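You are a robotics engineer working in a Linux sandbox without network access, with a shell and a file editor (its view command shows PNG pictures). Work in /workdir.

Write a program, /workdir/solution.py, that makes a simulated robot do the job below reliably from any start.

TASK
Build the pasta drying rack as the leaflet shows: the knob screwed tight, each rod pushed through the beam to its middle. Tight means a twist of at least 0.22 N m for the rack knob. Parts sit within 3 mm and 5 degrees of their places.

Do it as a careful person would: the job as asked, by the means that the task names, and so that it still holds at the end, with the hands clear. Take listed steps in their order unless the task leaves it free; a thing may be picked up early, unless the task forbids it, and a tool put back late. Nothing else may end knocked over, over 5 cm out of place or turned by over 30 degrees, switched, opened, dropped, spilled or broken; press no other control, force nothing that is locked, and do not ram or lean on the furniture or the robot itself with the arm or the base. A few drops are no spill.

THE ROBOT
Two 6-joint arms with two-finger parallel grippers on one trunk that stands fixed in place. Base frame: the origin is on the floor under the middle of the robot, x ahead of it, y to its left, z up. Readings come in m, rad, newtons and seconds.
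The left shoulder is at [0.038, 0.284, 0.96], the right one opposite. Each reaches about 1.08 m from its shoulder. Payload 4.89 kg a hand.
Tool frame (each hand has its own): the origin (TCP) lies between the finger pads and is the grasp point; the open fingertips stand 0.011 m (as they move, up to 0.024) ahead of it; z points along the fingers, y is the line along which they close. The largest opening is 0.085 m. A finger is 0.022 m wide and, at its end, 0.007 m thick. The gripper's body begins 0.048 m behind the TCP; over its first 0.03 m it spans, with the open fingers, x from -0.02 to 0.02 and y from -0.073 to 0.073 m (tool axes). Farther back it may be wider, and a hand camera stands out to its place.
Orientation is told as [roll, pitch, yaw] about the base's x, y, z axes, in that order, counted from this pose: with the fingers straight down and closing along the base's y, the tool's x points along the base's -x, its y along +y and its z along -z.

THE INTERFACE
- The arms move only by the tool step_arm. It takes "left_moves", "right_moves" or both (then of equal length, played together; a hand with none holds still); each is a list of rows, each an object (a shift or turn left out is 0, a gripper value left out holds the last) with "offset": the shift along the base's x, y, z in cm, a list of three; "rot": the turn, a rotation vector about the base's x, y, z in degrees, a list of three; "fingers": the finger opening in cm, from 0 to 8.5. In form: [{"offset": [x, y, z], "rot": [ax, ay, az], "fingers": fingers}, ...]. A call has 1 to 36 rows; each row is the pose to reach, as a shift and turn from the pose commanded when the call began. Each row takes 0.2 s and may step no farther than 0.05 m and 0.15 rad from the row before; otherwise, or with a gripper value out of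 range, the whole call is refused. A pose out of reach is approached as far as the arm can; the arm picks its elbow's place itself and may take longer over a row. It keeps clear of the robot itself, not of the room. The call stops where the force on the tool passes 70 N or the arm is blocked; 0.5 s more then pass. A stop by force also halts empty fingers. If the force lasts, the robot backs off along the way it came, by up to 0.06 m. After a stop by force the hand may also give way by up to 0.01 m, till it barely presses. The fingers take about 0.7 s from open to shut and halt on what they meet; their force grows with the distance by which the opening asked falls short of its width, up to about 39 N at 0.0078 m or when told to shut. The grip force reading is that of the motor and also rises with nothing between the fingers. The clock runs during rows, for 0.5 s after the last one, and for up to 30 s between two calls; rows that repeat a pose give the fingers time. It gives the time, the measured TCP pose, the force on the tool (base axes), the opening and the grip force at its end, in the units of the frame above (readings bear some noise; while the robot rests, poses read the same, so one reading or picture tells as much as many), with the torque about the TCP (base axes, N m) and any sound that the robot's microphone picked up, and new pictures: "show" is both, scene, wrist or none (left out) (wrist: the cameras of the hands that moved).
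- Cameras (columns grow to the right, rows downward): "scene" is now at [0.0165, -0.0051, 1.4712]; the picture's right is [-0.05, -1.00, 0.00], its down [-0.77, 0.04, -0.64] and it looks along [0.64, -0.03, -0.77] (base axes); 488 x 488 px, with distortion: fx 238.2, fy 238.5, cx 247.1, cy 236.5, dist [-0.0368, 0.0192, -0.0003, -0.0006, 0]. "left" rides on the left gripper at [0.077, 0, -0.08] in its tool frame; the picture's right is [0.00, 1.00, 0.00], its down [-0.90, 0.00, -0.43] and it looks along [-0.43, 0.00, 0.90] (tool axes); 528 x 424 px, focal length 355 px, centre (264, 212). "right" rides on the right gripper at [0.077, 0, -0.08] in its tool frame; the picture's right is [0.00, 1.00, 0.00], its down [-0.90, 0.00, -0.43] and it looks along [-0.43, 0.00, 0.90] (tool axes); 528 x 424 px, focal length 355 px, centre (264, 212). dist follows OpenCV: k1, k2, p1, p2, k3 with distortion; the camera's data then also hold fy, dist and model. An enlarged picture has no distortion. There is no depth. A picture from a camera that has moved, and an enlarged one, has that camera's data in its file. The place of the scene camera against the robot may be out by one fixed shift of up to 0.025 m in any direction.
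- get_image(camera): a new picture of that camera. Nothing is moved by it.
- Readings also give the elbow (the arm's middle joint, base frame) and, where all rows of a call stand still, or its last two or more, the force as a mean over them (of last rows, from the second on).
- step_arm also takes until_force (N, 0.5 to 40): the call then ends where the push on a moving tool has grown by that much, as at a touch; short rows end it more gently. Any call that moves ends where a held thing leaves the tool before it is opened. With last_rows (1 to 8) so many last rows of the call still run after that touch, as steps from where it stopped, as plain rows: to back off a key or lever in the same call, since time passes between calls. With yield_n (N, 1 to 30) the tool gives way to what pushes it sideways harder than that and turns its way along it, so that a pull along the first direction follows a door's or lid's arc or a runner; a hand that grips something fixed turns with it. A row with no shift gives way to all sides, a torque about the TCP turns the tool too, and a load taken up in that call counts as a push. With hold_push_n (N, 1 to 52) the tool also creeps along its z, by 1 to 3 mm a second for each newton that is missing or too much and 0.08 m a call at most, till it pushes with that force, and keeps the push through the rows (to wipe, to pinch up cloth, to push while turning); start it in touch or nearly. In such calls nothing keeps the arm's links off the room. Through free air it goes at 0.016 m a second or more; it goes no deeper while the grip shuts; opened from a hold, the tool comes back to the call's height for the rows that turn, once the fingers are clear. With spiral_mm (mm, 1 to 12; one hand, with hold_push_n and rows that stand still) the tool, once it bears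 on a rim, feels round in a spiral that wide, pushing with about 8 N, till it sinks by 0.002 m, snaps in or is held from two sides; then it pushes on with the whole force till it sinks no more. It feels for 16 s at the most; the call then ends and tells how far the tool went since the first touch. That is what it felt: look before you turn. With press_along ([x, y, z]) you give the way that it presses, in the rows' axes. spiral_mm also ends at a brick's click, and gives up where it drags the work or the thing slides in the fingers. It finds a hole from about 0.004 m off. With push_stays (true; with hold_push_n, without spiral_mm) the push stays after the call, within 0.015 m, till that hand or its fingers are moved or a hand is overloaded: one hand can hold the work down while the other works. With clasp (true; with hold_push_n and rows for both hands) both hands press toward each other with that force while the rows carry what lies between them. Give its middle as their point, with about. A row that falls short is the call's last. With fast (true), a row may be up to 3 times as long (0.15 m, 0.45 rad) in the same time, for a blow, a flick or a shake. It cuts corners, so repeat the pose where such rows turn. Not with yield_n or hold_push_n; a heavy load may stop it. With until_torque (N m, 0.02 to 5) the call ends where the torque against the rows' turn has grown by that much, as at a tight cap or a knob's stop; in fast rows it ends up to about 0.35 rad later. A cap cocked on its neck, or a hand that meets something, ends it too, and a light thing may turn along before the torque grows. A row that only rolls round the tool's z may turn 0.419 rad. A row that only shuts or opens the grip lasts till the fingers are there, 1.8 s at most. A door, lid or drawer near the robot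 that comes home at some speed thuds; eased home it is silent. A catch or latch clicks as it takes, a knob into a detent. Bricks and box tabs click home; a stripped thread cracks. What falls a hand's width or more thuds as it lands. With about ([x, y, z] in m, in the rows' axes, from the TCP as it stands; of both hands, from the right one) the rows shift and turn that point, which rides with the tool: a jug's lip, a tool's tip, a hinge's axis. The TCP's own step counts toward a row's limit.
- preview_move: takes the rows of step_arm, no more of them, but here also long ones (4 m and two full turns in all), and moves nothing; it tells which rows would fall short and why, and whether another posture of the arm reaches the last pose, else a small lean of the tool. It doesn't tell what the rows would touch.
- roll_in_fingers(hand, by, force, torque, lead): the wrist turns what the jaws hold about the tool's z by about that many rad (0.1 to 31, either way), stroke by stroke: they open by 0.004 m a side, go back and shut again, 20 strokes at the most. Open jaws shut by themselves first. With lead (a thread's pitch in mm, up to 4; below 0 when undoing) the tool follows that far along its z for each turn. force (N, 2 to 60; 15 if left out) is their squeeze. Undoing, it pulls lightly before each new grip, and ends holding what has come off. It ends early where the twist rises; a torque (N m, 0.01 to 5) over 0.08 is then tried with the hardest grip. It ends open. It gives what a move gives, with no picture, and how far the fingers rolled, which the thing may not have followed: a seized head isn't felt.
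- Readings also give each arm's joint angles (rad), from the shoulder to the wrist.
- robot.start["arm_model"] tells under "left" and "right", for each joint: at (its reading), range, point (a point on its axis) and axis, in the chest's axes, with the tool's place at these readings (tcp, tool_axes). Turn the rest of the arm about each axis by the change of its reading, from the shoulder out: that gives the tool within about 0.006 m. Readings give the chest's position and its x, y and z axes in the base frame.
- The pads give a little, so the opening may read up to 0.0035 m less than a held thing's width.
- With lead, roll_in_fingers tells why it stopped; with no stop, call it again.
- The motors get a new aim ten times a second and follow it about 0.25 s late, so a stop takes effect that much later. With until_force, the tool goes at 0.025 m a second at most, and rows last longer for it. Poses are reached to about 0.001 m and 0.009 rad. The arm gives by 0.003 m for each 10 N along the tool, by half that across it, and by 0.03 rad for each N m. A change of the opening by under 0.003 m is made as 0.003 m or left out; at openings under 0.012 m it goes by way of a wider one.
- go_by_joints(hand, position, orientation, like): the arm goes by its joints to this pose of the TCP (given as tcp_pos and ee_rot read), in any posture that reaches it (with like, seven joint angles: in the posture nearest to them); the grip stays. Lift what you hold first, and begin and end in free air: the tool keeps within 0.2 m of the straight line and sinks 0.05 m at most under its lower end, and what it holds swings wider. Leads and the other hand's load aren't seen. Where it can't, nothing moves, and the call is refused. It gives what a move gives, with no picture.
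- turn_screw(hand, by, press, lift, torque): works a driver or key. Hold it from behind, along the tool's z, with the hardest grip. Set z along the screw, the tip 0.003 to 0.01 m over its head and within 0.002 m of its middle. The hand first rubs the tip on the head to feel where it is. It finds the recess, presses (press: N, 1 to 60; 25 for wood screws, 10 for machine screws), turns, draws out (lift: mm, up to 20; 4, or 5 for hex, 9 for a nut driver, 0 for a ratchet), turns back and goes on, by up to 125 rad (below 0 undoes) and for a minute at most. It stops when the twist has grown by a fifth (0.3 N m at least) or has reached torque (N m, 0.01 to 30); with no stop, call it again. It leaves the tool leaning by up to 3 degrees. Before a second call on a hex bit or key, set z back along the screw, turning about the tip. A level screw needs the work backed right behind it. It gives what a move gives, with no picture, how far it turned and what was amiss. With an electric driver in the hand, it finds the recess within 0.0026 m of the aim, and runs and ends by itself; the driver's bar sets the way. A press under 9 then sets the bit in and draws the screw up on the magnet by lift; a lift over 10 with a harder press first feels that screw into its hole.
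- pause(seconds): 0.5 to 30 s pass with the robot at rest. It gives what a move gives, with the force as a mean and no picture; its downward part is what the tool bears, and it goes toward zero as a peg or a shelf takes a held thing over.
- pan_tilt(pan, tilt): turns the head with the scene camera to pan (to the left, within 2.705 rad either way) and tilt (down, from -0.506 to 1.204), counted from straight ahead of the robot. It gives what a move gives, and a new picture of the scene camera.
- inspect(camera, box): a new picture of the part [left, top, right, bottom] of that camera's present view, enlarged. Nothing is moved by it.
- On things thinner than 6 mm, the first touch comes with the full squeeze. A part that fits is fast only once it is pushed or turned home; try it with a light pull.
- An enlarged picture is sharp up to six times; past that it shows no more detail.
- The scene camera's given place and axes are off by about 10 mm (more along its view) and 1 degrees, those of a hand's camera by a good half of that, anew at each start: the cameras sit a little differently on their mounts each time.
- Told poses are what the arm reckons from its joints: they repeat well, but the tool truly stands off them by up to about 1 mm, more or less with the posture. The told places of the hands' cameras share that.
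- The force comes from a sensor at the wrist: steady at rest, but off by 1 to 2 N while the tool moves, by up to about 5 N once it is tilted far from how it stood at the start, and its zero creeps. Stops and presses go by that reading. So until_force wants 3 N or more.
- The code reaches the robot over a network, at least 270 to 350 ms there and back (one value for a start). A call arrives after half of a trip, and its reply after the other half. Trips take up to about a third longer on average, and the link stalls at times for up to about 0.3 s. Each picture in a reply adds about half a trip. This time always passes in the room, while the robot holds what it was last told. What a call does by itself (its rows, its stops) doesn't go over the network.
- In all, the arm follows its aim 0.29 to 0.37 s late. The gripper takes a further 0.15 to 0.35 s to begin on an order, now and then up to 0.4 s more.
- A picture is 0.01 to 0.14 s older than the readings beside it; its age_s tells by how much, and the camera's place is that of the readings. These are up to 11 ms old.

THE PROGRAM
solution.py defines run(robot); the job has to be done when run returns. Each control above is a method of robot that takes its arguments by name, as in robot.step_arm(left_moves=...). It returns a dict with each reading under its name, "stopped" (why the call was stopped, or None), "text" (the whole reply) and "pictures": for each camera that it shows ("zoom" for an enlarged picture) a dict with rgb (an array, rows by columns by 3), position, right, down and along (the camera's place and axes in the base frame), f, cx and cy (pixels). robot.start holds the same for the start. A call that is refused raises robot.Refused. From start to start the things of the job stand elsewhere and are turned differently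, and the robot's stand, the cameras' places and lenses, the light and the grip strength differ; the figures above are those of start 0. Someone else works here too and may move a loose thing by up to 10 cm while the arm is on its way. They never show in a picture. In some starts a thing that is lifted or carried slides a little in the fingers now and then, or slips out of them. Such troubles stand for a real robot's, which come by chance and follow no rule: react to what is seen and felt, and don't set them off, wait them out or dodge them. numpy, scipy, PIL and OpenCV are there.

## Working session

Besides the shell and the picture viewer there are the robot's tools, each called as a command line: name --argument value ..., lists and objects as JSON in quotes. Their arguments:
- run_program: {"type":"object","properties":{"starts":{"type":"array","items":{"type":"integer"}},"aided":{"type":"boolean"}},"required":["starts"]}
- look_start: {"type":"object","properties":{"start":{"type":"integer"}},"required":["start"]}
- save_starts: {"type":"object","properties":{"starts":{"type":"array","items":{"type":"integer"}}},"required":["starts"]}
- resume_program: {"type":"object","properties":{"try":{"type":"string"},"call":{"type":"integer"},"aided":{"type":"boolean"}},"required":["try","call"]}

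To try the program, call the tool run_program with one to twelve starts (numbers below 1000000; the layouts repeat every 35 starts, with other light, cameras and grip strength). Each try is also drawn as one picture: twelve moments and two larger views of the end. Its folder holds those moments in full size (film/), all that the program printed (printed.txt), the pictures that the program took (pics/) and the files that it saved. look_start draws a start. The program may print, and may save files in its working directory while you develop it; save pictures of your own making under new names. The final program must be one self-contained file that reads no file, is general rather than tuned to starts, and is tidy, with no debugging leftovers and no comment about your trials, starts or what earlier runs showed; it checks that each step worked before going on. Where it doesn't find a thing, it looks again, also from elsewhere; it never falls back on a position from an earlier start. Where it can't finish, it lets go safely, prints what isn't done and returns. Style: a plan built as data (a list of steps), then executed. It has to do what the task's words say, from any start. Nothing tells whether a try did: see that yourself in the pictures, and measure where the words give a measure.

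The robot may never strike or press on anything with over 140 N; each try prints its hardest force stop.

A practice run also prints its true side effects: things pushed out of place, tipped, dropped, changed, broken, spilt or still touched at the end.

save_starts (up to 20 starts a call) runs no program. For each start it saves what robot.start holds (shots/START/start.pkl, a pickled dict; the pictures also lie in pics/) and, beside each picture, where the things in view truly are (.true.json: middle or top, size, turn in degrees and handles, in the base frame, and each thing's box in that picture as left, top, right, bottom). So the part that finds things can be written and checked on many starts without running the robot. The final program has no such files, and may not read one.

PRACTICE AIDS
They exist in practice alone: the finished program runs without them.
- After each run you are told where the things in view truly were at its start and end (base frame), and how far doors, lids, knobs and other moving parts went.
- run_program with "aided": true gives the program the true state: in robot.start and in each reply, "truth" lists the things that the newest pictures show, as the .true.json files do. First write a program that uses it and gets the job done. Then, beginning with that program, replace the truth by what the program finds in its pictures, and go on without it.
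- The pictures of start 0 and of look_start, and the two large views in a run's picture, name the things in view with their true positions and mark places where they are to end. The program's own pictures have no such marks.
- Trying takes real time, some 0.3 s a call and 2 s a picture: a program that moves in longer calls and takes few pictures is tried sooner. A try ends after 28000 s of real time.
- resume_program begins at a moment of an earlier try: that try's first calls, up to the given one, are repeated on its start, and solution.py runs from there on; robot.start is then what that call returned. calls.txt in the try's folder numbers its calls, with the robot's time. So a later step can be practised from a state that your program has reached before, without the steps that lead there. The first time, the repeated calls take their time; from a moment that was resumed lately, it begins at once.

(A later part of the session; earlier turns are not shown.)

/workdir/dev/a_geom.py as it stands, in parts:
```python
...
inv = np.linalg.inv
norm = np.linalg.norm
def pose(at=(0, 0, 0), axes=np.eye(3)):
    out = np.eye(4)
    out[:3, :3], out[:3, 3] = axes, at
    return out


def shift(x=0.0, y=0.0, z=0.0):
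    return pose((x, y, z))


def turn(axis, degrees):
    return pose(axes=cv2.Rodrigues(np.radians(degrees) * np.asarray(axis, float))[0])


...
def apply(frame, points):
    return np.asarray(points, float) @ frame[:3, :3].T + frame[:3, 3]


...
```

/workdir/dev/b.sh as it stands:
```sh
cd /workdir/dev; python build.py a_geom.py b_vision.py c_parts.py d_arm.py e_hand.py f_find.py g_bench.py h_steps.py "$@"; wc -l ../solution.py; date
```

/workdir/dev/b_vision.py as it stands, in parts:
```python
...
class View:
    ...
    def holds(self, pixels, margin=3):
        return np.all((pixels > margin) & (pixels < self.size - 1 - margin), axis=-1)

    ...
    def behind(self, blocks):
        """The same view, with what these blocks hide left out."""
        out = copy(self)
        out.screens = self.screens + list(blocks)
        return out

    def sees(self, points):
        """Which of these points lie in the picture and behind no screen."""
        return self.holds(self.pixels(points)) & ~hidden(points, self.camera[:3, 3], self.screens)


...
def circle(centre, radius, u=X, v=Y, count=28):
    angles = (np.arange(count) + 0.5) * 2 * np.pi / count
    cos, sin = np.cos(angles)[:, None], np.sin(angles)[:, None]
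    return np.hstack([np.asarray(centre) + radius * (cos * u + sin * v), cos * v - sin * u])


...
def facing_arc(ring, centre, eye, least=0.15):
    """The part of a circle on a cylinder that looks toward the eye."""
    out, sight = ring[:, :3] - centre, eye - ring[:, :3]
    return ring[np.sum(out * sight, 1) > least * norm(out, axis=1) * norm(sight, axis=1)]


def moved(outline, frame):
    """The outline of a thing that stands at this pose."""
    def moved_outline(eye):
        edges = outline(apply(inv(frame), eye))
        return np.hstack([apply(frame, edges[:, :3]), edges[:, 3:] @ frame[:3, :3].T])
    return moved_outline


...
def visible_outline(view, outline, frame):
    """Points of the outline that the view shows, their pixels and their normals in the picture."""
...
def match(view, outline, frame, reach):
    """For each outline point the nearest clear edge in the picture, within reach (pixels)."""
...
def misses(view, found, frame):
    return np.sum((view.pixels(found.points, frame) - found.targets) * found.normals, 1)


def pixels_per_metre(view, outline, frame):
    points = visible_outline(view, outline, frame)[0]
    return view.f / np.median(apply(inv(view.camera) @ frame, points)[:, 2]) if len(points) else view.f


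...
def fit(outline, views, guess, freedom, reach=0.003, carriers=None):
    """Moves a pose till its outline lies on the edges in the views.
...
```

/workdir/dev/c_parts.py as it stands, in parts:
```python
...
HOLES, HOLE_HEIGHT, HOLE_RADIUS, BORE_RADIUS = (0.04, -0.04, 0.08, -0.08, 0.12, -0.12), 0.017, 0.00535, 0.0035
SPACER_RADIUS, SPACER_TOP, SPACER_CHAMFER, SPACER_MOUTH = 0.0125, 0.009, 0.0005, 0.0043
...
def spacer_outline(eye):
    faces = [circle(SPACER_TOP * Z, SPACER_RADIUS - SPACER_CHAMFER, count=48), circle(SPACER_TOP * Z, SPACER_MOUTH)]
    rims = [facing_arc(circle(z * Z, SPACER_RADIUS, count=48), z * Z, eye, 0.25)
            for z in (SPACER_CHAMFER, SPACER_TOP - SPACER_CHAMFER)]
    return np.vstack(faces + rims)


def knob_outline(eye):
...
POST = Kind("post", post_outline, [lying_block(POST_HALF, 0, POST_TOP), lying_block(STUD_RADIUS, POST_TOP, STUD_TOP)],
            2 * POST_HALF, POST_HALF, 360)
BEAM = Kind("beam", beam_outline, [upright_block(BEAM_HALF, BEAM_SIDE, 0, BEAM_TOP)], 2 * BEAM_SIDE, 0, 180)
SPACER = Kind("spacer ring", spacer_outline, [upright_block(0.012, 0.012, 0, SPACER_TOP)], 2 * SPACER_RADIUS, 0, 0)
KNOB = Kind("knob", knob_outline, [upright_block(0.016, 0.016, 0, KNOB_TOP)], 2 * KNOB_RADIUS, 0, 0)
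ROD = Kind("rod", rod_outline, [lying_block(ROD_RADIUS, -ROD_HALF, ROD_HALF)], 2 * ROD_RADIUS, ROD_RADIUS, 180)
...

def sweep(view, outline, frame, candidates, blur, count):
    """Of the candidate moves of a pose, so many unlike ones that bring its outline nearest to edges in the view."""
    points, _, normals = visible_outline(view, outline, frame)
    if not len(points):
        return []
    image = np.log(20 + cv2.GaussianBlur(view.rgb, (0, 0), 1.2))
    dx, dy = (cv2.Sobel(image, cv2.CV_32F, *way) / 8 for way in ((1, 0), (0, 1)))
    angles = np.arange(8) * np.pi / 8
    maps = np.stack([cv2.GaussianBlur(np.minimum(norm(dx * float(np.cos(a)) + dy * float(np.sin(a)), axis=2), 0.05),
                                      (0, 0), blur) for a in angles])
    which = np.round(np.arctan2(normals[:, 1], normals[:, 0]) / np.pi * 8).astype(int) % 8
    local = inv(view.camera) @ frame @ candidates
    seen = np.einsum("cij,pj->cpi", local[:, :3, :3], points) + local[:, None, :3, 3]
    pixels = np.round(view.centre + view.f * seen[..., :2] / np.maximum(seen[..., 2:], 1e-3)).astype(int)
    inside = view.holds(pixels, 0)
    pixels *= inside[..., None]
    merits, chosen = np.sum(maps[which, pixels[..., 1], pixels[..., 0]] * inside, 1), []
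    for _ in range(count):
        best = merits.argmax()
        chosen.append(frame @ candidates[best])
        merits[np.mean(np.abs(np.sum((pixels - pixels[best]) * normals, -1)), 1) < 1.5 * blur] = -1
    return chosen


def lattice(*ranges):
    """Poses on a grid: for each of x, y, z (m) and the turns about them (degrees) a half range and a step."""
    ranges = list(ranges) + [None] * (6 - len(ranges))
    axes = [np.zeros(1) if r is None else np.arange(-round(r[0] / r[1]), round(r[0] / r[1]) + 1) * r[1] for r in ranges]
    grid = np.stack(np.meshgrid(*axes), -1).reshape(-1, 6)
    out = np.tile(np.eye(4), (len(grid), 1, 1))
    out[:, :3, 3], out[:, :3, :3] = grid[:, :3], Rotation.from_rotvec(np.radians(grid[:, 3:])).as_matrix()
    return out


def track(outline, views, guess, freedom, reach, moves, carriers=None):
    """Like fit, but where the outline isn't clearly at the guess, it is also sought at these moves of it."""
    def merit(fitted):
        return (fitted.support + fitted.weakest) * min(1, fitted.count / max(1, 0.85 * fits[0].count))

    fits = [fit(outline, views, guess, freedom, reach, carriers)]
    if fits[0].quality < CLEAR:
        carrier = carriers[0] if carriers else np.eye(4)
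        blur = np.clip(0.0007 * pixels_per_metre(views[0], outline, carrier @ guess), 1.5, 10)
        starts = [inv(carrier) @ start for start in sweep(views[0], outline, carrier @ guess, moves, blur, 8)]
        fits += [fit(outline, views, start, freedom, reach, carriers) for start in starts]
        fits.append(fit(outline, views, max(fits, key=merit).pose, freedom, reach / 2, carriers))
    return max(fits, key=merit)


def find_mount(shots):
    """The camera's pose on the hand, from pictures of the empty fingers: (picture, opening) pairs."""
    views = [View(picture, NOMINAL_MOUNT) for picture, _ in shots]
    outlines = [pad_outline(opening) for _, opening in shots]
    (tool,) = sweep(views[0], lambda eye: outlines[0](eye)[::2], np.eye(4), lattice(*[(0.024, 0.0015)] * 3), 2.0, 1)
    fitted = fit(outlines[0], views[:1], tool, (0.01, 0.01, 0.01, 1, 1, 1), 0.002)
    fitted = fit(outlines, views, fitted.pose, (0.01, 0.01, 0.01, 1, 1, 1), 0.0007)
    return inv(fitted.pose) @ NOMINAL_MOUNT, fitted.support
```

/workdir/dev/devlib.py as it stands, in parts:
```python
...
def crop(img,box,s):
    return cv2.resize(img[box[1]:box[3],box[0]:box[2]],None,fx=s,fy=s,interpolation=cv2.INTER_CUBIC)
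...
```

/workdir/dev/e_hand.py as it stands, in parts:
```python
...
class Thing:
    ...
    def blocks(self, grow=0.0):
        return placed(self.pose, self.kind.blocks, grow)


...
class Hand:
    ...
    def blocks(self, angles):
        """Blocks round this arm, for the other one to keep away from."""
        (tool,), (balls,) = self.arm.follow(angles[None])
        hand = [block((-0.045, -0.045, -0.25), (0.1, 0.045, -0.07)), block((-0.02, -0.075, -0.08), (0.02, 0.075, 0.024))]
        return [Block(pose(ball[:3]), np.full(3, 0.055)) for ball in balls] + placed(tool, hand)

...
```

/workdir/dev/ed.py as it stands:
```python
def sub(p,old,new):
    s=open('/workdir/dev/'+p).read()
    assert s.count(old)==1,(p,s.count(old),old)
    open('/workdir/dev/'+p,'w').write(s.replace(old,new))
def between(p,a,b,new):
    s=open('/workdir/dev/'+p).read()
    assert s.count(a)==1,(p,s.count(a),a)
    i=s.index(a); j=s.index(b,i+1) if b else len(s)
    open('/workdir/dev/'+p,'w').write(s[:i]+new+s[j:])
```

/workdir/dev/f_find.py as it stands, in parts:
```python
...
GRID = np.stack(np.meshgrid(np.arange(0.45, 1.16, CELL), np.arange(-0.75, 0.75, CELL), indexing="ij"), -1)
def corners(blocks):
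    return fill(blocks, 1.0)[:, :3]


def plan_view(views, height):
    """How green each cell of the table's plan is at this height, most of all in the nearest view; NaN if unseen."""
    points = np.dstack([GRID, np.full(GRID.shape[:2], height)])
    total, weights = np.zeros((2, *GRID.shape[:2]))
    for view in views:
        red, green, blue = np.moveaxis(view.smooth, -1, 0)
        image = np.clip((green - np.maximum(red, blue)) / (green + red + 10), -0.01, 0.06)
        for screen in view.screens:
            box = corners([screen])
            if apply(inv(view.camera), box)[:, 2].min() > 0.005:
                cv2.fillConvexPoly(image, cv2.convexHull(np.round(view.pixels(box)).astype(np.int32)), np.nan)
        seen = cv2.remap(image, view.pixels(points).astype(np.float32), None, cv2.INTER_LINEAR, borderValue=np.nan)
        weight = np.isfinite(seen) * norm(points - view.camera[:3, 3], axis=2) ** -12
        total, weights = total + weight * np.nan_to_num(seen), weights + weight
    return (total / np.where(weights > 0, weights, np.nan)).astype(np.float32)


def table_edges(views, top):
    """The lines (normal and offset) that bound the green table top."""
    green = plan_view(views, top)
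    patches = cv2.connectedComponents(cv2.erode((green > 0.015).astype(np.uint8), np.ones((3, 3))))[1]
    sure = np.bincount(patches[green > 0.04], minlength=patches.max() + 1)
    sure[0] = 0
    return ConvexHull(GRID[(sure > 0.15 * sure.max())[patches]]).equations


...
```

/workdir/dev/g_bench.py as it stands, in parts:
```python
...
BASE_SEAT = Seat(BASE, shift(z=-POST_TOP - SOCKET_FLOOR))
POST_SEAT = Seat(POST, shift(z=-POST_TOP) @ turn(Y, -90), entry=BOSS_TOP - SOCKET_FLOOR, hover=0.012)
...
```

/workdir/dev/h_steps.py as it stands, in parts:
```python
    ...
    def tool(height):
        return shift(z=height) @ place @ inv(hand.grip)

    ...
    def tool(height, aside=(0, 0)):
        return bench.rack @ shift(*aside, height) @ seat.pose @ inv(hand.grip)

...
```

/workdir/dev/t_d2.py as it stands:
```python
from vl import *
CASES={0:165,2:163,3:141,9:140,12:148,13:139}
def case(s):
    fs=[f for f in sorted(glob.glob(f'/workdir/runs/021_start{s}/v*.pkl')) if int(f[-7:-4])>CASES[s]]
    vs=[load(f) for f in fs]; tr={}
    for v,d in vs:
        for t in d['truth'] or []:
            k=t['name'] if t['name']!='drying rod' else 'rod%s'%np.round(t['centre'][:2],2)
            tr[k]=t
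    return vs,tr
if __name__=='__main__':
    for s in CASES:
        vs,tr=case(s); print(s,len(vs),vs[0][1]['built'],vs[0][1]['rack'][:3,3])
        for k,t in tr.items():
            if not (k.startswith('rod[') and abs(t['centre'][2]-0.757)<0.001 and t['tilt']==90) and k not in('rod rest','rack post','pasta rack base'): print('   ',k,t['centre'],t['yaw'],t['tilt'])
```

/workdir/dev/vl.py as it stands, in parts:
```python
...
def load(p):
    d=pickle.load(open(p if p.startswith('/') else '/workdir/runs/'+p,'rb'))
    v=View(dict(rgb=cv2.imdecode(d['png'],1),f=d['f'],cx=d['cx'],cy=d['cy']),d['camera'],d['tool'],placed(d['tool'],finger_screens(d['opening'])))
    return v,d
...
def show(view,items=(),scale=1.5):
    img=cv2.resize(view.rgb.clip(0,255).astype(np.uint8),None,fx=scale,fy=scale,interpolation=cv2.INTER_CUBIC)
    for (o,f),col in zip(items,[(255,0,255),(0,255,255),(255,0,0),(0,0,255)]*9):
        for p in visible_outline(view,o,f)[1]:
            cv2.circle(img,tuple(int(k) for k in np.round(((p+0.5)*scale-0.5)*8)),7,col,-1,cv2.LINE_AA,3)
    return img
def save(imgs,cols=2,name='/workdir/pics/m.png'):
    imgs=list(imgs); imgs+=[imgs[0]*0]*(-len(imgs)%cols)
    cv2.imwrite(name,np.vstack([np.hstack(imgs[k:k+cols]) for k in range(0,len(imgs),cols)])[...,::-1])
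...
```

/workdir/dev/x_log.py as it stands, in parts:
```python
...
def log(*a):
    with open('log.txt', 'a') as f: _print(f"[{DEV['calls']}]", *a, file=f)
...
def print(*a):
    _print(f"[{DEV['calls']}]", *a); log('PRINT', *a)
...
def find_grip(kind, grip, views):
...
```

```bash
cd /workdir && cp -r dev dev_bak_0930 && cat > /tmp/e2.py <<'E'
import sys; sys.path.insert(0,'/workdir/dev')
from ed import *
between('c_parts.py','def sweep(','def lattice(','''def edge_maps(view, blur):
    """For each of eight directions, how much edge across it lies near each pixel."""
    image = np.log(20 + cv2.GaussianBlur(view.rgb, (0, 0), 1.2))
    dx, dy = (cv2.Sobel(image, cv2.CV_32F, *way) / 8 for way in ((1, 0), (0, 1)))
    return np.stack([cv2.GaussianBlur(np.minimum(norm(dx * float(np.cos(a)) + dy * float(np.sin(a)), axis=2), 0.05), (0, 0), blur)
                     for a in np.arange(8) * np.pi / 8])


def sweep(views, outline, frame, candidates, blur, count):
    """Of the candidate moves of a pose, so many unlike ones that bring its outline nearest to edges in the views."""
    merits, across = np.zeros(len(candidates)), []
    for view in views:
        points, _, normals = visible_outline(view, outline, frame)
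        which = np.round(np.arctan2(normals[:, 1], normals[:, 0]) / np.pi * 8).astype(int) % 8
        local = (inv(view.camera) @ frame @ candidates).astype(np.float32)
        seen = points.astype(np.float32) @ local[:, :3, :3].transpose(0, 2, 1) + local[:, None, :3, 3]
        pixels = np.round(view.centre + view.f * seen[..., :2] / np.maximum(seen[..., 2:], 1e-3)).astype(int)
        inside = view.holds(pixels, 0)
        pixels *= inside[..., None]
        merits += np.sum(edge_maps(view, blur)[which, pixels[..., 1], pixels[..., 0]] * inside, 1)
        across.append(np.sum(pixels * normals, -1))
    across, chosen = np.hstack(across), []
    for _ in range(count if across.size else 0):
        best = merits.argmax()
        chosen.append(frame @ candidates[best])
        merits[np.mean(np.abs(across - across[best]), 1) < 1.5 * blur] = -1
    return chosen


''')
sub('c_parts.py','sweep(views[0], outline, carrier','sweep(views[:1], outline, carrier')
sub('c_parts.py','sweep(views[0], lambda','sweep(views[:1], lambda')
between('f_find.py','def plan_view(','def table_edges(','''def greenness(red, green, blue):
    return np.clip((green - np.maximum(red, blue)) / (green + red + 10), -0.01, 0.06)


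def paleness(red, green, blue):
    return np.log(20 + blue)


def plan_view(views, height, shade=greenness):
    """The shade of each cell of the table's plan at this height, most of all as the nearest view has it; NaN if unseen."""
    points = np.dstack([GRID, np.full(GRID.shape[:2], height)])
    total, weights = np.zeros((2, *GRID.shape[:2]))
    for view in views:
        image = shade(*np.moveaxis(view.smooth, -1, 0))
        for screen in view.screens:
            box = corners([screen])
            if apply(inv(view.camera), box)[:, 2].min() > 0.005:
                cv2.fillConvexPoly(image, cv2.convexHull(np.round(view.pixels(box)).astype(np.int32)), np.nan)
        seen = cv2.remap(image, view.pixels(points).astype(np.float32), None, cv2.INTER_LINEAR, borderValue=np.nan)
        weight = np.isfinite(seen) * norm(points - view.camera[:3, 3], axis=2) ** -12
        total, weights = total + weight * np.nan_to_num(seen), weights + weight
    return (total / np.where(weights > 0, weights, np.nan)).astype(np.float32)


''')
open('/workdir/dev/f_find.py','a').write('''

ATTITUDES = {POST: [np.eye(4), turn(Z, 180)], BEAM: [turn(X, roll) for roll in (0, 90, 180, 270)],
             KNOB: [np.eye(4), turn(Y, 180)] + [turn(Z, yaw) @ turn(Y, tilt) for yaw in range(0, 360, 45) for tilt in (55, 90, 135)],
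             SPACER: [np.eye(4)] + [turn(Z, yaw) @ turn(Y, 70) for yaw in range(0, 360, 45)]}


def recognise(kind, views, at):
    """Fits a part that may lie in any attitude, also on others, with its middle about here or somewhat higher."""
    spread = (0.024, 0.008), (0.015, 0.003), (0.02, 0.004), None, (12, 2), (4, 2)
    moves = shift(z=0.014) @ (lattice(*spread) if kind.period else lattice((0.018, 0.003), (0.018, 0.003), spread[2]))
    freedom = (0.005, 0.003, 0.003, 5 * (kind is not ROD), 2, 2) if kind.period else (0.003, 0.003, 0.003, 12, 12, 12)
    blur = np.clip(0.001 * pixels_per_metre(views[0], kind.outline, at), 1.5, 8)
    fits = []
    for attitude in ATTITUDES.get(kind, [np.eye(4)]):
        own = attitude @ inv(kind.blocks[0].frame)
        for start in sweep(views, moved(kind.outline, own), at, moves, blur, 4 if kind.period else 2):
            fitted = fit(moved(kind.outline, own), views, start, freedom, 0.003)
            fits.append(fitted._replace(pose=fitted.pose @ own))
    return fits
''')
E
python /tmp/e2.py; cat > dev/t_d3.py <<'E'
from t_d2 import *
rng=np.random.default_rng(0)
NM={'rack beam':BEAM,'spacer ring':SPACER,'rack knob':KNOB}
imgs=[]
for s in map(int,sys.argv[2:]):
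    vs,tr=case(s); R=vs[0][1]['rack']; top=vs[0][1]['top']
    for k,t in tr.items():
        kind=NM.get(k,ROD if k.startswith('rod[') else None)
        if kind is None or kind.name[:3] not in sys.argv[1] or t['centre'][2]<0.7 or kind is ROD and abs(t['centre'][2]-0.757)<0.001 and t['tilt']==90: continue
        c=np.array(t['centre']); blocks=POST_SEAT.blocks(R,0.002)+BASE_SEAT.blocks(R)[1:]
        views=[v.behind(blocks) for v,d in vs]
        pts=c+(np.array([turn(Z,t['yaw']+90*(kind is ROD))[:3,0]])*np.linspace(-1,1,7)[:,None]*(0.1 if kind.period else 0.01))
        good=[(np.mean(v.sees(pts))**2/norm(v.camera[:3,3]-c),i) for i,v in enumerate(views) if np.mean(v.sees(pts))>0.5]
        good.sort(reverse=True); i=good[0][1]; u=lambda i:(views[i].camera[:3,3]-c)/norm(views[i].camera[:3,3]-c)
        j=next((j for _,j in good if u(i)@u(j)<0.97),None)
        if j is None: print(s,k,'no pair'); continue
        at=pose((*(c[:2]+rng.uniform(-0.008,0.008,2)),top+kind.level+kind.blocks[0].frame[2,3]))@turn(Z,t['yaw']+90*(kind is ROD)+rng.uniform(-2,2))
        t0=time.process_time(); fits=recognise(kind,[views[i],views[j]],at); fits.sort(key=lambda f:-(f.support+f.weakest))
        def D(f):
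            m=(f.pose@kind.blocks[0].frame); return 'S%.2f W%.2f n%d err%s tilt %d'%(f.support,f.weakest,f.count,np.round((m[:3,3]-c)*1000).astype(int),np.degrees(np.arccos(np.clip(m[2,0 if kind is ROD else 2],-1,1))))
        print(s,k,'true tilt',t['tilt'],'d %.2f %.2f'%(norm(views[i].camera[:3,3]-c),norm(views[j].camera[:3,3]-c)),'cpu %.0f |'%(time.process_time()-t0),' | '.join(D(f) for f in fits[:3]),flush=True)
        for q in (i,j):
            im=show(views[q],[(kind.outline,fits[0].pose)],2); p=(views[q].pixels(c)*2).astype(int); h=int(np.clip(views[q].f*2*(0.15 if kind.period else 0.035)/norm(views[q].camera[:3,3]-c),20,500))
            im=cv2.copyMakeBorder(im,500,500,500,500,0)[p[1]+500-h:p[1]+500+h,p[0]+500-h:p[0]+500+h]; imgs.append(cv2.resize(im,(320,320),interpolation=cv2.INTER_AREA))
save(imgs,4,f'/workdir/pics/m_{sys.argv[1][:3]}.png')
E
cd dev; export OMP_NUM_THREADS=1 OPENBLAS_NUM_THREADS=1; (python t_d3.py kno 0 2 3 9 12 13 > /tmp/o1; python t_d3.py spa 0 2 3 9 12 13 >> /tmp/o1) & python t_d3.py rod,bea 0 2 3 9 12 13 > /tmp/o2; wait; cat /tmp/o1 /tmp/o2
```

```text
0 rack knob true tilt 180 d 0.20 0.17 cpu 6 | S0.90 W0.91 n251 err[0 1 1] tilt 179 | S0.71 W0.70 n197 err[ 0  1 -5] tilt 0 | S0.53 W0.47 n214 err[  2  -1 -22] tilt 4
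2 rack knob true tilt 180 d 0.17 0.19 cpu 6 | S0.91 W0.89 n374 err[1 2 1] tilt 179 | S0.90 W0.89 n372 err[1 2 1] tilt 179 | S0.69 W0.63 n251 err[ 1  2 -5] tilt 0
3 rack knob true tilt 0 d 0.18 0.19 cpu 5 | S0.89 W0.85 n253 err[-1  1  0] tilt 0 | S0.88 W0.84 n253 err[-1  1  0] tilt 0 | S0.59 W0.54 n333 err[-1  1  6] tilt 176
9 rack knob true tilt 128 d 0.17 0.19 cpu 5 | S0.92 W0.89 n378 err[ 2  0 -1] tilt 127 | S0.91 W0.89 n378 err[2 0 0] tilt 127 | S0.74 W0.71 n313 err[ 4  5 -4] tilt 53
12 rack knob true tilt 160 d 0.49 0.57 cpu 5 | S0.93 W0.90 n380 err[-2 -2  0] tilt 159 | S0.93 W0.90 n381 err[-2 -2  0] tilt 159 | S0.84 W0.81 n267 err[-1 -2 -4] tilt 23
13 rack knob true tilt 180 d 0.19 0.19 cpu 5 | S0.88 W0.87 n345 err[0 2 1] tilt 179 | S0.87 W0.86 n344 err[0 2 1] tilt 179 | S0.74 W0.71 n250 err[ 0  2 -4] tilt 3
0 spacer ring true tilt 180 d 0.19 0.23 cpu 2 | S0.74 W0.73 n204 err[0 2 2] tilt 0 | S0.73 W0.72 n205 err[0 2 2] tilt 0 | S0.57 W0.55 n180 err[3 1 0] tilt 41
2 spacer ring true tilt 180 d 0.21 0.33 cpu 2 | S0.65 W0.63 n230 err[-24  23  -2] tilt 79 | S0.67 W0.55 n230 err[-26  23  -2] tilt 85 | S0.59 W0.59 n232 err[  2  -7 -21] tilt 66
3 spacer ring true tilt 0 d 0.18 0.19 cpu 1 | S0.78 W0.77 n202 err[-2  1  1] tilt 2 | S0.78 W0.77 n201 err[-2  1  1] tilt 1 | S0.66 W0.67 n185 err[1 0 0] tilt 47
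9 spacer ring true tilt 0 d 0.19 0.20 cpu 2 | S0.71 W0.65 n208 err[1 1 2] tilt 1 | S0.62 W0.59 n124 err[ -6 -20  -7] tilt 68 | S0.63 W0.56 n209 err[1 1 1] tilt 0
12 spacer ring true tilt 0 d 0.17 0.19 cpu 2 | S0.65 W0.62 n206 err[-2 -1  0] tilt 1 | S0.63 W0.60 n206 err[-2 -1  0] tilt 1 | S0.47 W0.42 n208 err[ 4 -8 -7] tilt 61
13 spacer ring true tilt 0 d 0.49 0.50 cpu 1 | S0.85 W0.84 n149 err[1 1 0] tilt 1 | S0.83 W0.82 n152 err[ 1  1 -1] tilt 1 | S0.64 W0.63 n230 err[ 9 -4 -2] tilt 75
0 rack beam true tilt 0 d 0.20 0.18 cpu 15 | S0.99 W1.00 n491 err[0 1 1] tilt 0 | S0.78 W0.81 n494 err[0 1 0] tilt 1 | S0.88 W0.31 n479 err[-7  2  1] tilt 0
0 rod[ 0.76 -0.04] true tilt 90 d 0.31 0.38 cpu 2 | S0.87 W0.81 n357 err[ 1 -1 -2] tilt 90 | S0.87 W0.80 n357 err[ 1 -1 -2] tilt 90 | S0.64 W0.60 n361 err[ 3 -4 -7] tilt 92
0 rod[ 0.84 -0.1 ] true tilt 90 d 0.34 0.47 cpu 2 | S0.99 W0.98 n311 err[-1 -3  2] tilt 89 | S0.98 W0.98 n311 err[-1 -3  2] tilt 89 | S0.59 W0.58 n314 err[-1 -4  3] tilt 84
2 rack beam true tilt 0 d 0.19 0.17 cpu 12 | S0.97 W0.95 n349 err[1 1 0] tilt 0 | S0.97 W0.95 n349 err[1 1 0] tilt 0 | S0.97 W0.95 n349 err[1 1 0] tilt 0
2 rod[ 0.85 -0.3 ] true tilt 84 d 0.50 0.57 cpu 2 | S0.64 W0.64 n399 err[  4 -17   4] tilt 76 | S0.67 W0.60 n399 err[ 15 -18 -13] tilt 78 | S0.60 W0.52 n382 err[  4 -24  10] tilt 79
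3 rack beam true tilt 0 d 0.19 0.18 cpu 14 | S1.00 W1.00 n436 err[-1  2  0] tilt 0 | S0.89 W0.36 n436 err[6 0 0] tilt 0 | S0.89 W0.34 n429 err[-7  3  0] tilt 0
3 rod[ 0.78 -0.21] true tilt 90 d 0.51 0.54 cpu 2 | S0.95 W0.93 n364 err[-1  0 -2] tilt 89 | S0.77 W0.79 n383 err[ -2   0 -10] tilt 94 | S0.77 W0.77 n364 err[-1  1 -8] tilt 86
3 rod[ 0.88 -0.28] true tilt 83 d 0.44 0.60 cpu 2 | S0.87 W0.60 n364 err[  2  -1 -14] tilt 86 | S0.64 W0.61 n380 err[ 11   4 -19] tilt 87 | S0.60 W0.54 n383 err[  7   1 -19] tilt 88
9 rack beam true tilt 0 d 0.20 0.21 cpu 15 | S0.96 W0.96 n549 err[1 1 0] tilt 0 | S0.96 W0.96 n549 err[1 1 0] tilt 0 | S0.87 W0.33 n549 err[-5  4  0] tilt 0
9 rod[ 0.83 -0.12] true tilt 90 d 0.33 0.47 cpu 2 | S0.99 W0.98 n357 err[-1  2 -1] tilt 91 | S0.98 W0.98 n337 err[-1  2  0] tilt 90 | S0.98 W0.97 n337 err[-1  2  0] tilt 90
12 rack beam true tilt 90 d 0.20 0.19 cpu 12 | S0.90 W0.88 n644 err[-2 -1 -1] tilt 90 | S0.90 W0.88 n643 err[-2 -1 -1] tilt 90 | S0.90 W0.88 n643 err[-2 -1 -1] tilt 90
12 rod[ 0.71 -0.05] true tilt 81 d 0.30 0.36 cpu 2 | S0.42 W0.36 n376 err[ 0  5 -7] tilt 97 | S0.37 W0.32 n377 err[  2   2 -12] tilt 96 | S0.38 W0.28 n399 err[ 17 -10 -24] tilt 100
12 rod[ 0.79 -0.18] true tilt 90 d 0.30 0.51 cpu 2 | S0.92 W0.88 n308 err[-2 -1  2] tilt 91 | S0.91 W0.88 n308 err[-2 -1  2] tilt 91 | S0.92 W0.86 n309 err[-2 -1  2] tilt 91
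13 rack beam true tilt 90 d 0.20 0.24 cpu 17 | S1.00 W1.00 n878 err[1 2 0] tilt 89 | S1.00 W1.00 n878 err[1 2 0] tilt 89 | S1.00 W1.00 n878 err[1 2 0] tilt 89
13 rod[ 0.8  -0.16] true tilt 90 d 0.31 0.51 cpu 2 | S0.90 W0.94 n332 err[ 0 -2  0] tilt 90 | S0.90 W0.94 n332 err[ 0 -2  0] tilt 90 | S0.89 W0.94 n332 err[ 0 -2  0] tilt 90
13 rod[ 0.77 -0.08] true tilt 90 d 0.31 0.51 cpu 2 | S0.94 W0.75 n362 err[ 2  0 -3] tilt 89 | S0.94 W0.75 n362 err[ 2  0 -3] tilt 89 | S0.94 W0.74 n362 err[ 2  0 -3] tilt 89
```

```bash
cd /workdir && python -c "
from PIL import Image
a=Image.open('pics/m_rod.png'); print(a.size); w,h=a.size
b=Image.open('pics/m_spa.png')
M=Image.new('RGB',(1280,1280)); M.paste(a.crop((0,320,1280,640)),(0,0)); M.paste(a.crop((0,640,1280,1280)),(0,320)); M.paste(b.crop((0,0,1280,320)),(0,960)); M.resize((1100,1100)).save('pics/m.png')"
```

```text
(1280, 2560)
```

View /workdir/pics/m.png

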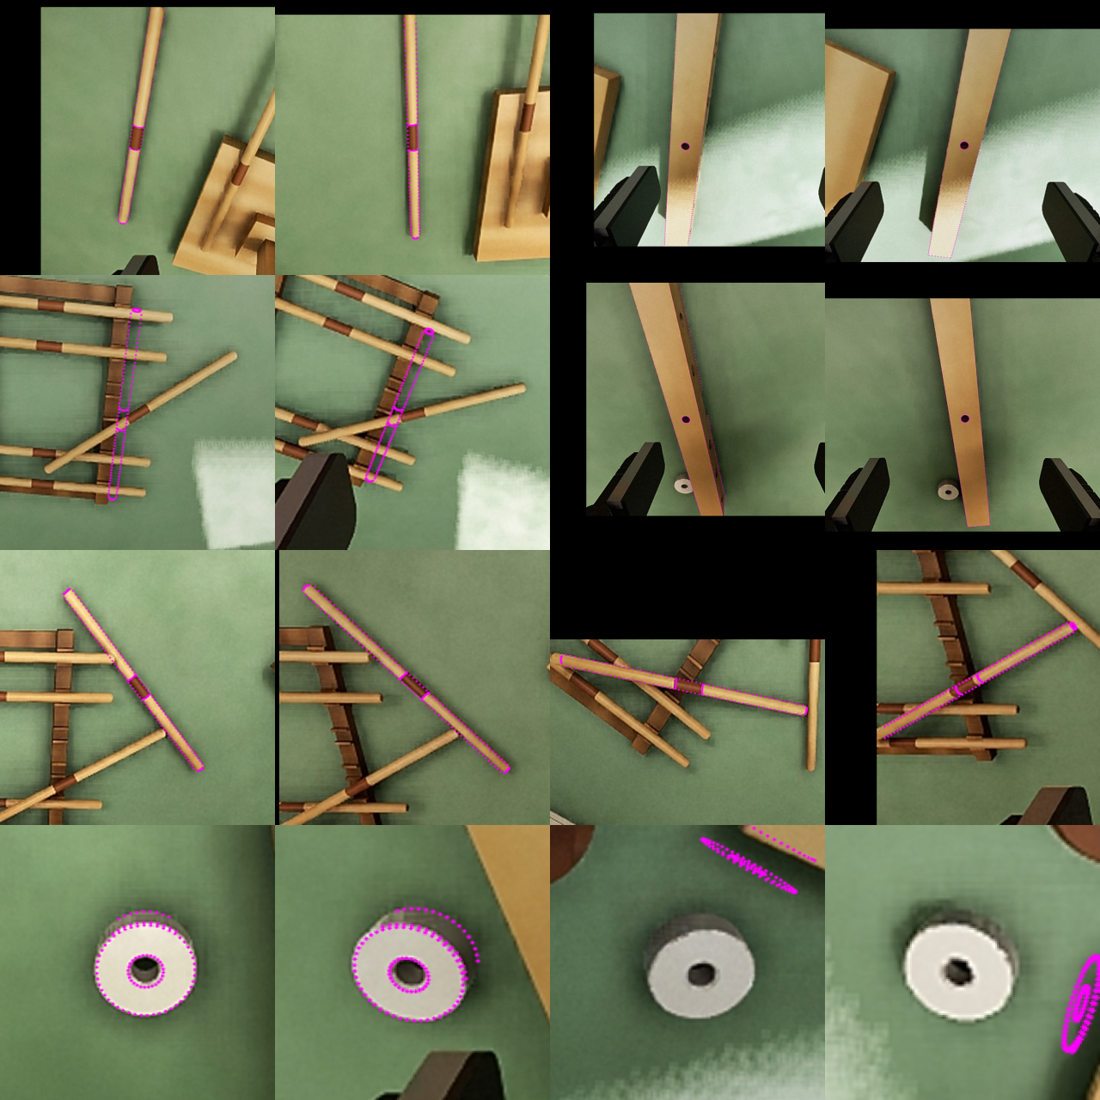

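```bash
cd /workdir && cat > dev/t_s1.py <<'E'
from vl import *
fs=sorted(glob.glob('/workdir/runs/02[014]_*/f*locate_spacer*'))
imgs=[]; tab=[]
rings={'top12':(0.012,0.009),'mouth4.3':(0.0043,0.009),'bore3.3':(0.0033,0.008),'bore3.5':(0.0035,0.0082)}
for f in fs:
    run=f.split('/')[-2]; n=int(f.split('/')[-1][1:4]); v,d=load(f'{run}/v{n:03d}.pkl')
    g=[p for k,p in d['loose'] if k=='spacer ring'][0]
    ft=track(SPACER.outline,[v],g,(0.005,0.005,0.0005,0,0,0),0.005,lattice((0.012,0.002),(0.012,0.002)))
    if ft.support<0.45: continue
    row=[]
    outs=[lambda e,r=r,z=z:circle(z*Z,r,count=40) for r,z in rings.values()]+[lambda e,z=z:facing_arc(circle(z*Z,SPACER_RADIUS,count=48),z*Z,e,0.25) for z in (0.0005,0.0085)]
    for o in outs:
        m=match(v,o,ft.pose,1.5); row.append(np.mean(np.clip(2*m.weights-0.6,0,1)*(np.abs(misses(v,m,ft.pose))<1.2)))
    tab.append([ft.support]+row)
    imgs.append((ft.support,cv2.resize(np.hstack([show(v,[],1),show(v,[(SPACER.outline,ft.pose)],1)]),None,fx=0.6,fy=0.6,interpolation=cv2.INTER_AREA)))
tab=np.array(tab); print(list(rings),'bottom, upper rim'); print(len(tab),tab.mean(0)); print(tab[np.argsort(tab[:,0])][:8])
imgs.sort(key=lambda x:x[0]); save([i for _,i in imgs[:6]],2)
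E
cd dev; python t_s1.py
```

```text
['top12', 'mouth4.3', 'bore3.3', 'bore3.5'] bottom, upper rim
39 [0.792 0.662 0.783 0.432 0.994 0.998 1.   ]
[[0.566 0.389 0.456 1.    1.    1.    1.   ]
 [0.661 0.569 0.555 0.55  0.975 1.    1.   ]
 [0.668 0.544 0.619 0.85  1.    1.    1.   ]
 [0.673 0.476 0.64  0.6   1.    1.    1.   ]
 [0.685 0.553 0.53  0.55  1.    1.    1.   ]
 [0.687 0.517 0.745 0.625 1.    1.    1.   ]
 [0.709 0.672 0.554 0.875 1.    1.    1.   ]
 [0.711 0.551 0.778 0.6   1.    1.    1.   ]]
```

View /workdir/pics/m.png

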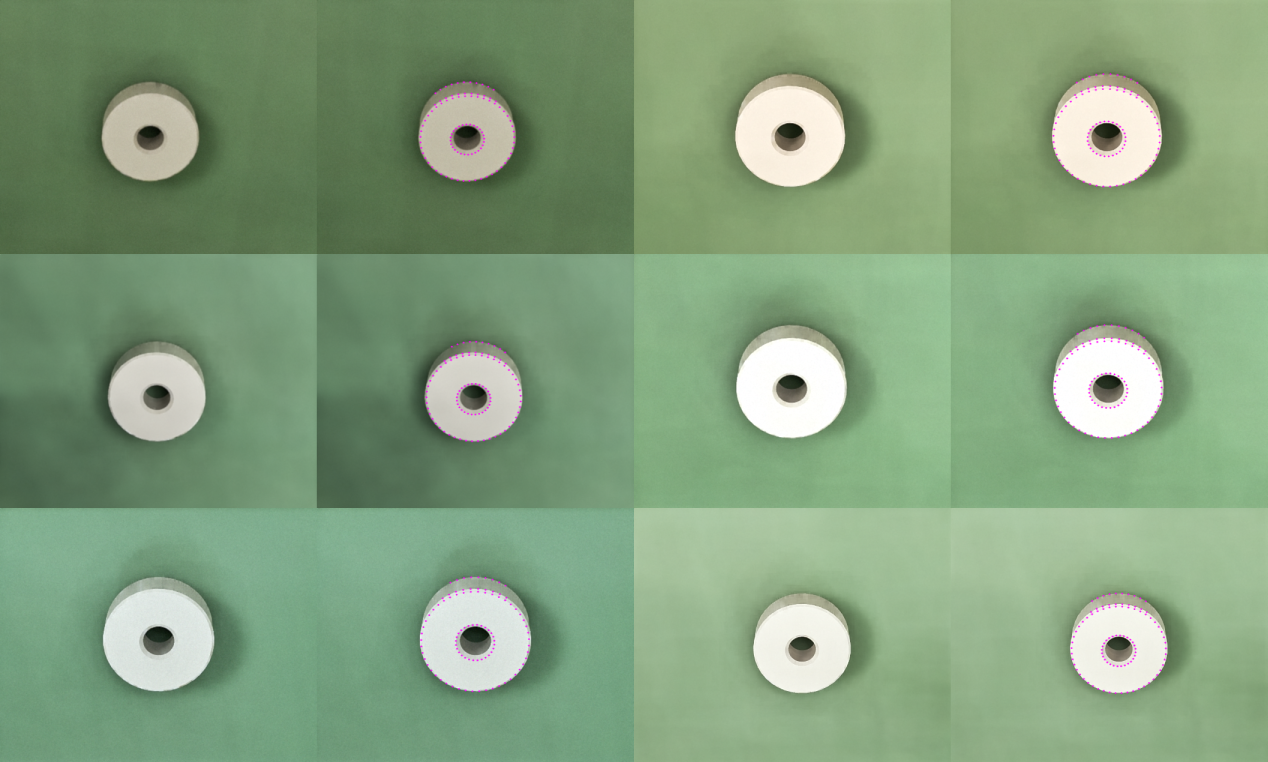

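```bash
cd /workdir && cat > dev/t_s2.py <<'E'
from vl import *
old=SPACER.outline
def new(eye):
    rim = SPACER_TOP - SPACER_CHAMFER
    return np.vstack([circle(rim * Z, SPACER_RADIUS, count=56), circle((SPACER_TOP - 0.0008) * Z, BORE_RADIUS),
                      facing_arc(circle(SPACER_CHAMFER * Z, SPACER_RADIUS, count=56), SPACER_CHAMFER * Z, eye, 0.25)])
for pat in ('locate','regard'):
    rows=[]
    for f in sorted(glob.glob(f'/workdir/runs/02[04]_*/f*{pat}_spacer*')):
        run=f.split('/')[-2]; n=int(f.split('/')[-1][1:4]); v,d=load(f'{run}/v{n:03d}.pkl'); r=[]
        for o in (old,new):
            SPACER.outline=o
            if pat=='locate':
                g=[p for k,p in d['loose'] if k=='spacer ring'][0]
                ft=track(o,[v],g,(0.005,0.005,0.0005,0,0,0),0.005,lattice((0.012,0.002),(0.012,0.002))); P=inv(v.tool)@ft.pose
            else:
                ft=find_grip(SPACER,d['grip'],[v]); P=ft.pose@d['grip']
            r+=[ft.support,ft.weakest,*(P[:3,3]*1000),np.degrees(P[0,2])]
        rows.append(r)
    a=np.array(rows); print(pat,len(a),'old',a[:,:2].mean(0),a[:,:2].min(0),'new',a[:,6:8].mean(0),a[:,6:8].min(0),'shift',np.median(a[:,8:]-a[:,2:6],0),(a[:,8:]-a[:,2:6]).std(0))
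    if pat=='regard': print('y, swing old',a[:,[2,3,5]].mean(0),a[:,[2,3,5]].std(0),'new',a[:,[8,9,11]].mean(0),a[:,[8,9,11]].std(0))
E
cd dev; python t_s2.py; grep -h "let go spacer" ../runs/02[04]_*/log.txt | cut -c1-90 | head -20
```

```text
locate 27 old [0.775 0.707] [0.566 0.499] new [0.992 0.985] [0.959 0.934] shift [-0.285  0.002  0.857  0.   ] [0.204 0.026 0.548 0.   ]
regard 41 old [0.902 0.875] [0.801 0.718] new [0.895 0.884] [0.575 0.555] shift [-0.071 -0.01   0.157  0.172] [0.115 0.027 0.225 0.172]
y, swing old [ 0.122  0.017 -7.021] [0.782 0.035 9.331] new [ 0.042  0.005 -6.834] [0.869 0.029 9.187]
[181] let go spacer ring mm [ 0.3 -0.   0.6] deg [ 0.2 -0.1  0.1]
[126] let go spacer ring mm [-0.2 -0.1  1. ] deg [-0.4  0.1 -0.1]
[140] let go spacer ring mm [-0.2 -0.8  1. ] deg [-0.1 -0.1 -0.2]
[146] let go spacer ring mm [-0.3  0.1 -0.2] deg [-0.3  0.2  0.1]
[135] let go spacer ring mm [ 0.4 -0.6  0.7] deg [ 0.2  0.  -0.2]
[151] let go spacer ring mm [ 0.3 -0.7  0.9] deg [-0.2 -0.3  0. ]
[128] let go spacer ring mm [ 0.4 -0.1  0.4] deg [-0.3 -0.4 -0.2]
[177] let go spacer ring mm [-0.2 -0.4 -0. ] deg [-0.1  0.2  0.1]
[139] let go spacer ring mm [ 0.6 -0.2  0.5] deg [ 0.2  0.2 -0.2]
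[145] let go spacer ring mm [ 0.6 -0.7  0.8] deg [ 0.1 -0.   0. ]
[139] let go spacer ring mm [ 0.  -0.3  0.2] deg [-0.2 -0.  -0.1]
[160] let go spacer ring mm [-0.3 -0.4  0.6] deg [-0.1  0.2 -0.3]
[134] let go spacer ring mm [ 0.  -0.1  0.3] deg [-0.3 -0.1 -0.1]
[225] let go spacer ring mm [-0.  -0.   0.8] deg [-0.  -0.3  0. ]
[142] let go spacer ring mm [-0.  -0.2 -0.2] deg [-0.2 -0.  -0. ]
[129] let go spacer ring mm [0.2 0.2 0.9] deg [-0.  -0.1 -0.2]
[194] let go spacer ring mm [-0.1 -0.   0.6] deg [-0.2 -0.2 -0.4]
[151] let go spacer ring mm [-0.2  0.2  0.9] deg [-0.1  0.2  0.1]
```

```bash
cd /workdir && cat > /tmp/e3.py <<'E'
import sys; sys.path.insert(0,'/workdir/dev')
from ed import *
between('c_parts.py','def spacer_outline(','def knob_outline(','''def spacer_outline(eye):
    bottom, rim = (circle(z * Z, SPACER_RADIUS, count=48) for z in (SPACER_CHAMFER, SPACER_TOP - SPACER_CHAMFER))
    out = [facing_arc(bottom, SPACER_CHAMFER * Z, eye, 0.25)]
    if eye[2] > 0.84 * norm(eye):   # from above, the chamfers don't stand out from the face
        return np.vstack(out + [rim, circle((SPACER_TOP + BORE_RADIUS - SPACER_MOUTH) * Z, BORE_RADIUS)])
    return np.vstack(out + [facing_arc(rim, SPACER_TOP * Z, eye, 0.25), circle(SPACER_TOP * Z, SPACER_MOUTH),
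                            circle(SPACER_TOP * Z, SPACER_RADIUS - SPACER_CHAMFER, count=48)])


''')
E
python /tmp/e3.py; cd dev; python t_s2.py
```

```text
locate 27 old [0.924 0.889] [0.739 0.536] new [0.992 0.985] [0.959 0.934] shift [ 0.002  0.    -0.006  0.   ] [0.087 0.007 0.262 0.   ]
regard 41 old [0.9   0.872] [0.804 0.734] new [0.895 0.884] [0.575 0.555] shift [-0.088 -0.01   0.158  0.172] [0.115 0.028 0.224 0.174]
y, swing old [ 0.123  0.017 -7.02 ] [0.784 0.036 9.333] new [ 0.042  0.005 -6.834] [0.869 0.029 9.187]
```

```bash
cd /workdir/dev && cat >> t_s2.py <<'E'
    if pat=='regard':
        fs=sorted(glob.glob(f'/workdir/runs/02[04]_*/f*{pat}_spacer*')); imgs=[]
        print(np.sort(a[:,6]).round(2))
        for k in np.argsort(a[:,6])[:4]:
            f=fs[k]; run=f.split('/')[-2]; n=int(f.split('/')[-1][1:4]); v,d=load(f'{run}/v{n:03d}.pkl'); SPACER.outline=new
            ft=find_grip(SPACER,d['grip'],[v]); e=apply(inv(v.tool@ft.pose@d['grip']),v.camera[:3,3]); print(run,n,a[k,[0,1,6,7]],np.degrees(np.arccos(e[2]/norm(e))))
            imgs.append(show(v,[(new,v.tool@ft.pose@d['grip'])],1.1))
        save(imgs)
E
python t_s2.py
```

```text
locate 27 old [0.924 0.889] [0.739 0.536] new [0.992 0.985] [0.959 0.934] shift [ 0.002  0.    -0.006  0.   ] [0.087 0.007 0.262 0.   ]
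regard 41 old [0.9   0.872] [0.804 0.734] new [0.895 0.884] [0.575 0.555] shift [-0.088 -0.01   0.158  0.172] [0.115 0.028 0.224 0.174]
y, swing old [ 0.123  0.017 -7.02 ] [0.784 0.036 9.333] new [ 0.042  0.005 -6.834] [0.869 0.029 9.187]
[0.58 0.6  0.64 0.65 0.77 0.84 0.86 0.87 0.88 0.89 0.89 0.9  0.9  0.91 0.91 0.91 0.91 0.91 0.92 0.92 0.92 0.92 0.93 0.93 0.94 0.94 0.94 0.94 0.95 0.95 0.96 0.96 0.96
 0.96 0.97 0.97 0.97 0.98 0.98 0.98 1.  ]
024_start46 63 [0.809 0.734 0.575 0.555] 65.30251505369318
024_start45 78 [0.87  0.859 0.6   0.575] 64.22259795644186
024_start46 65 [0.942 0.923 0.645 0.642] 65.42088952568636
024_start45 76 [0.89  0.82  0.646 0.638] 64.19795044946672
```

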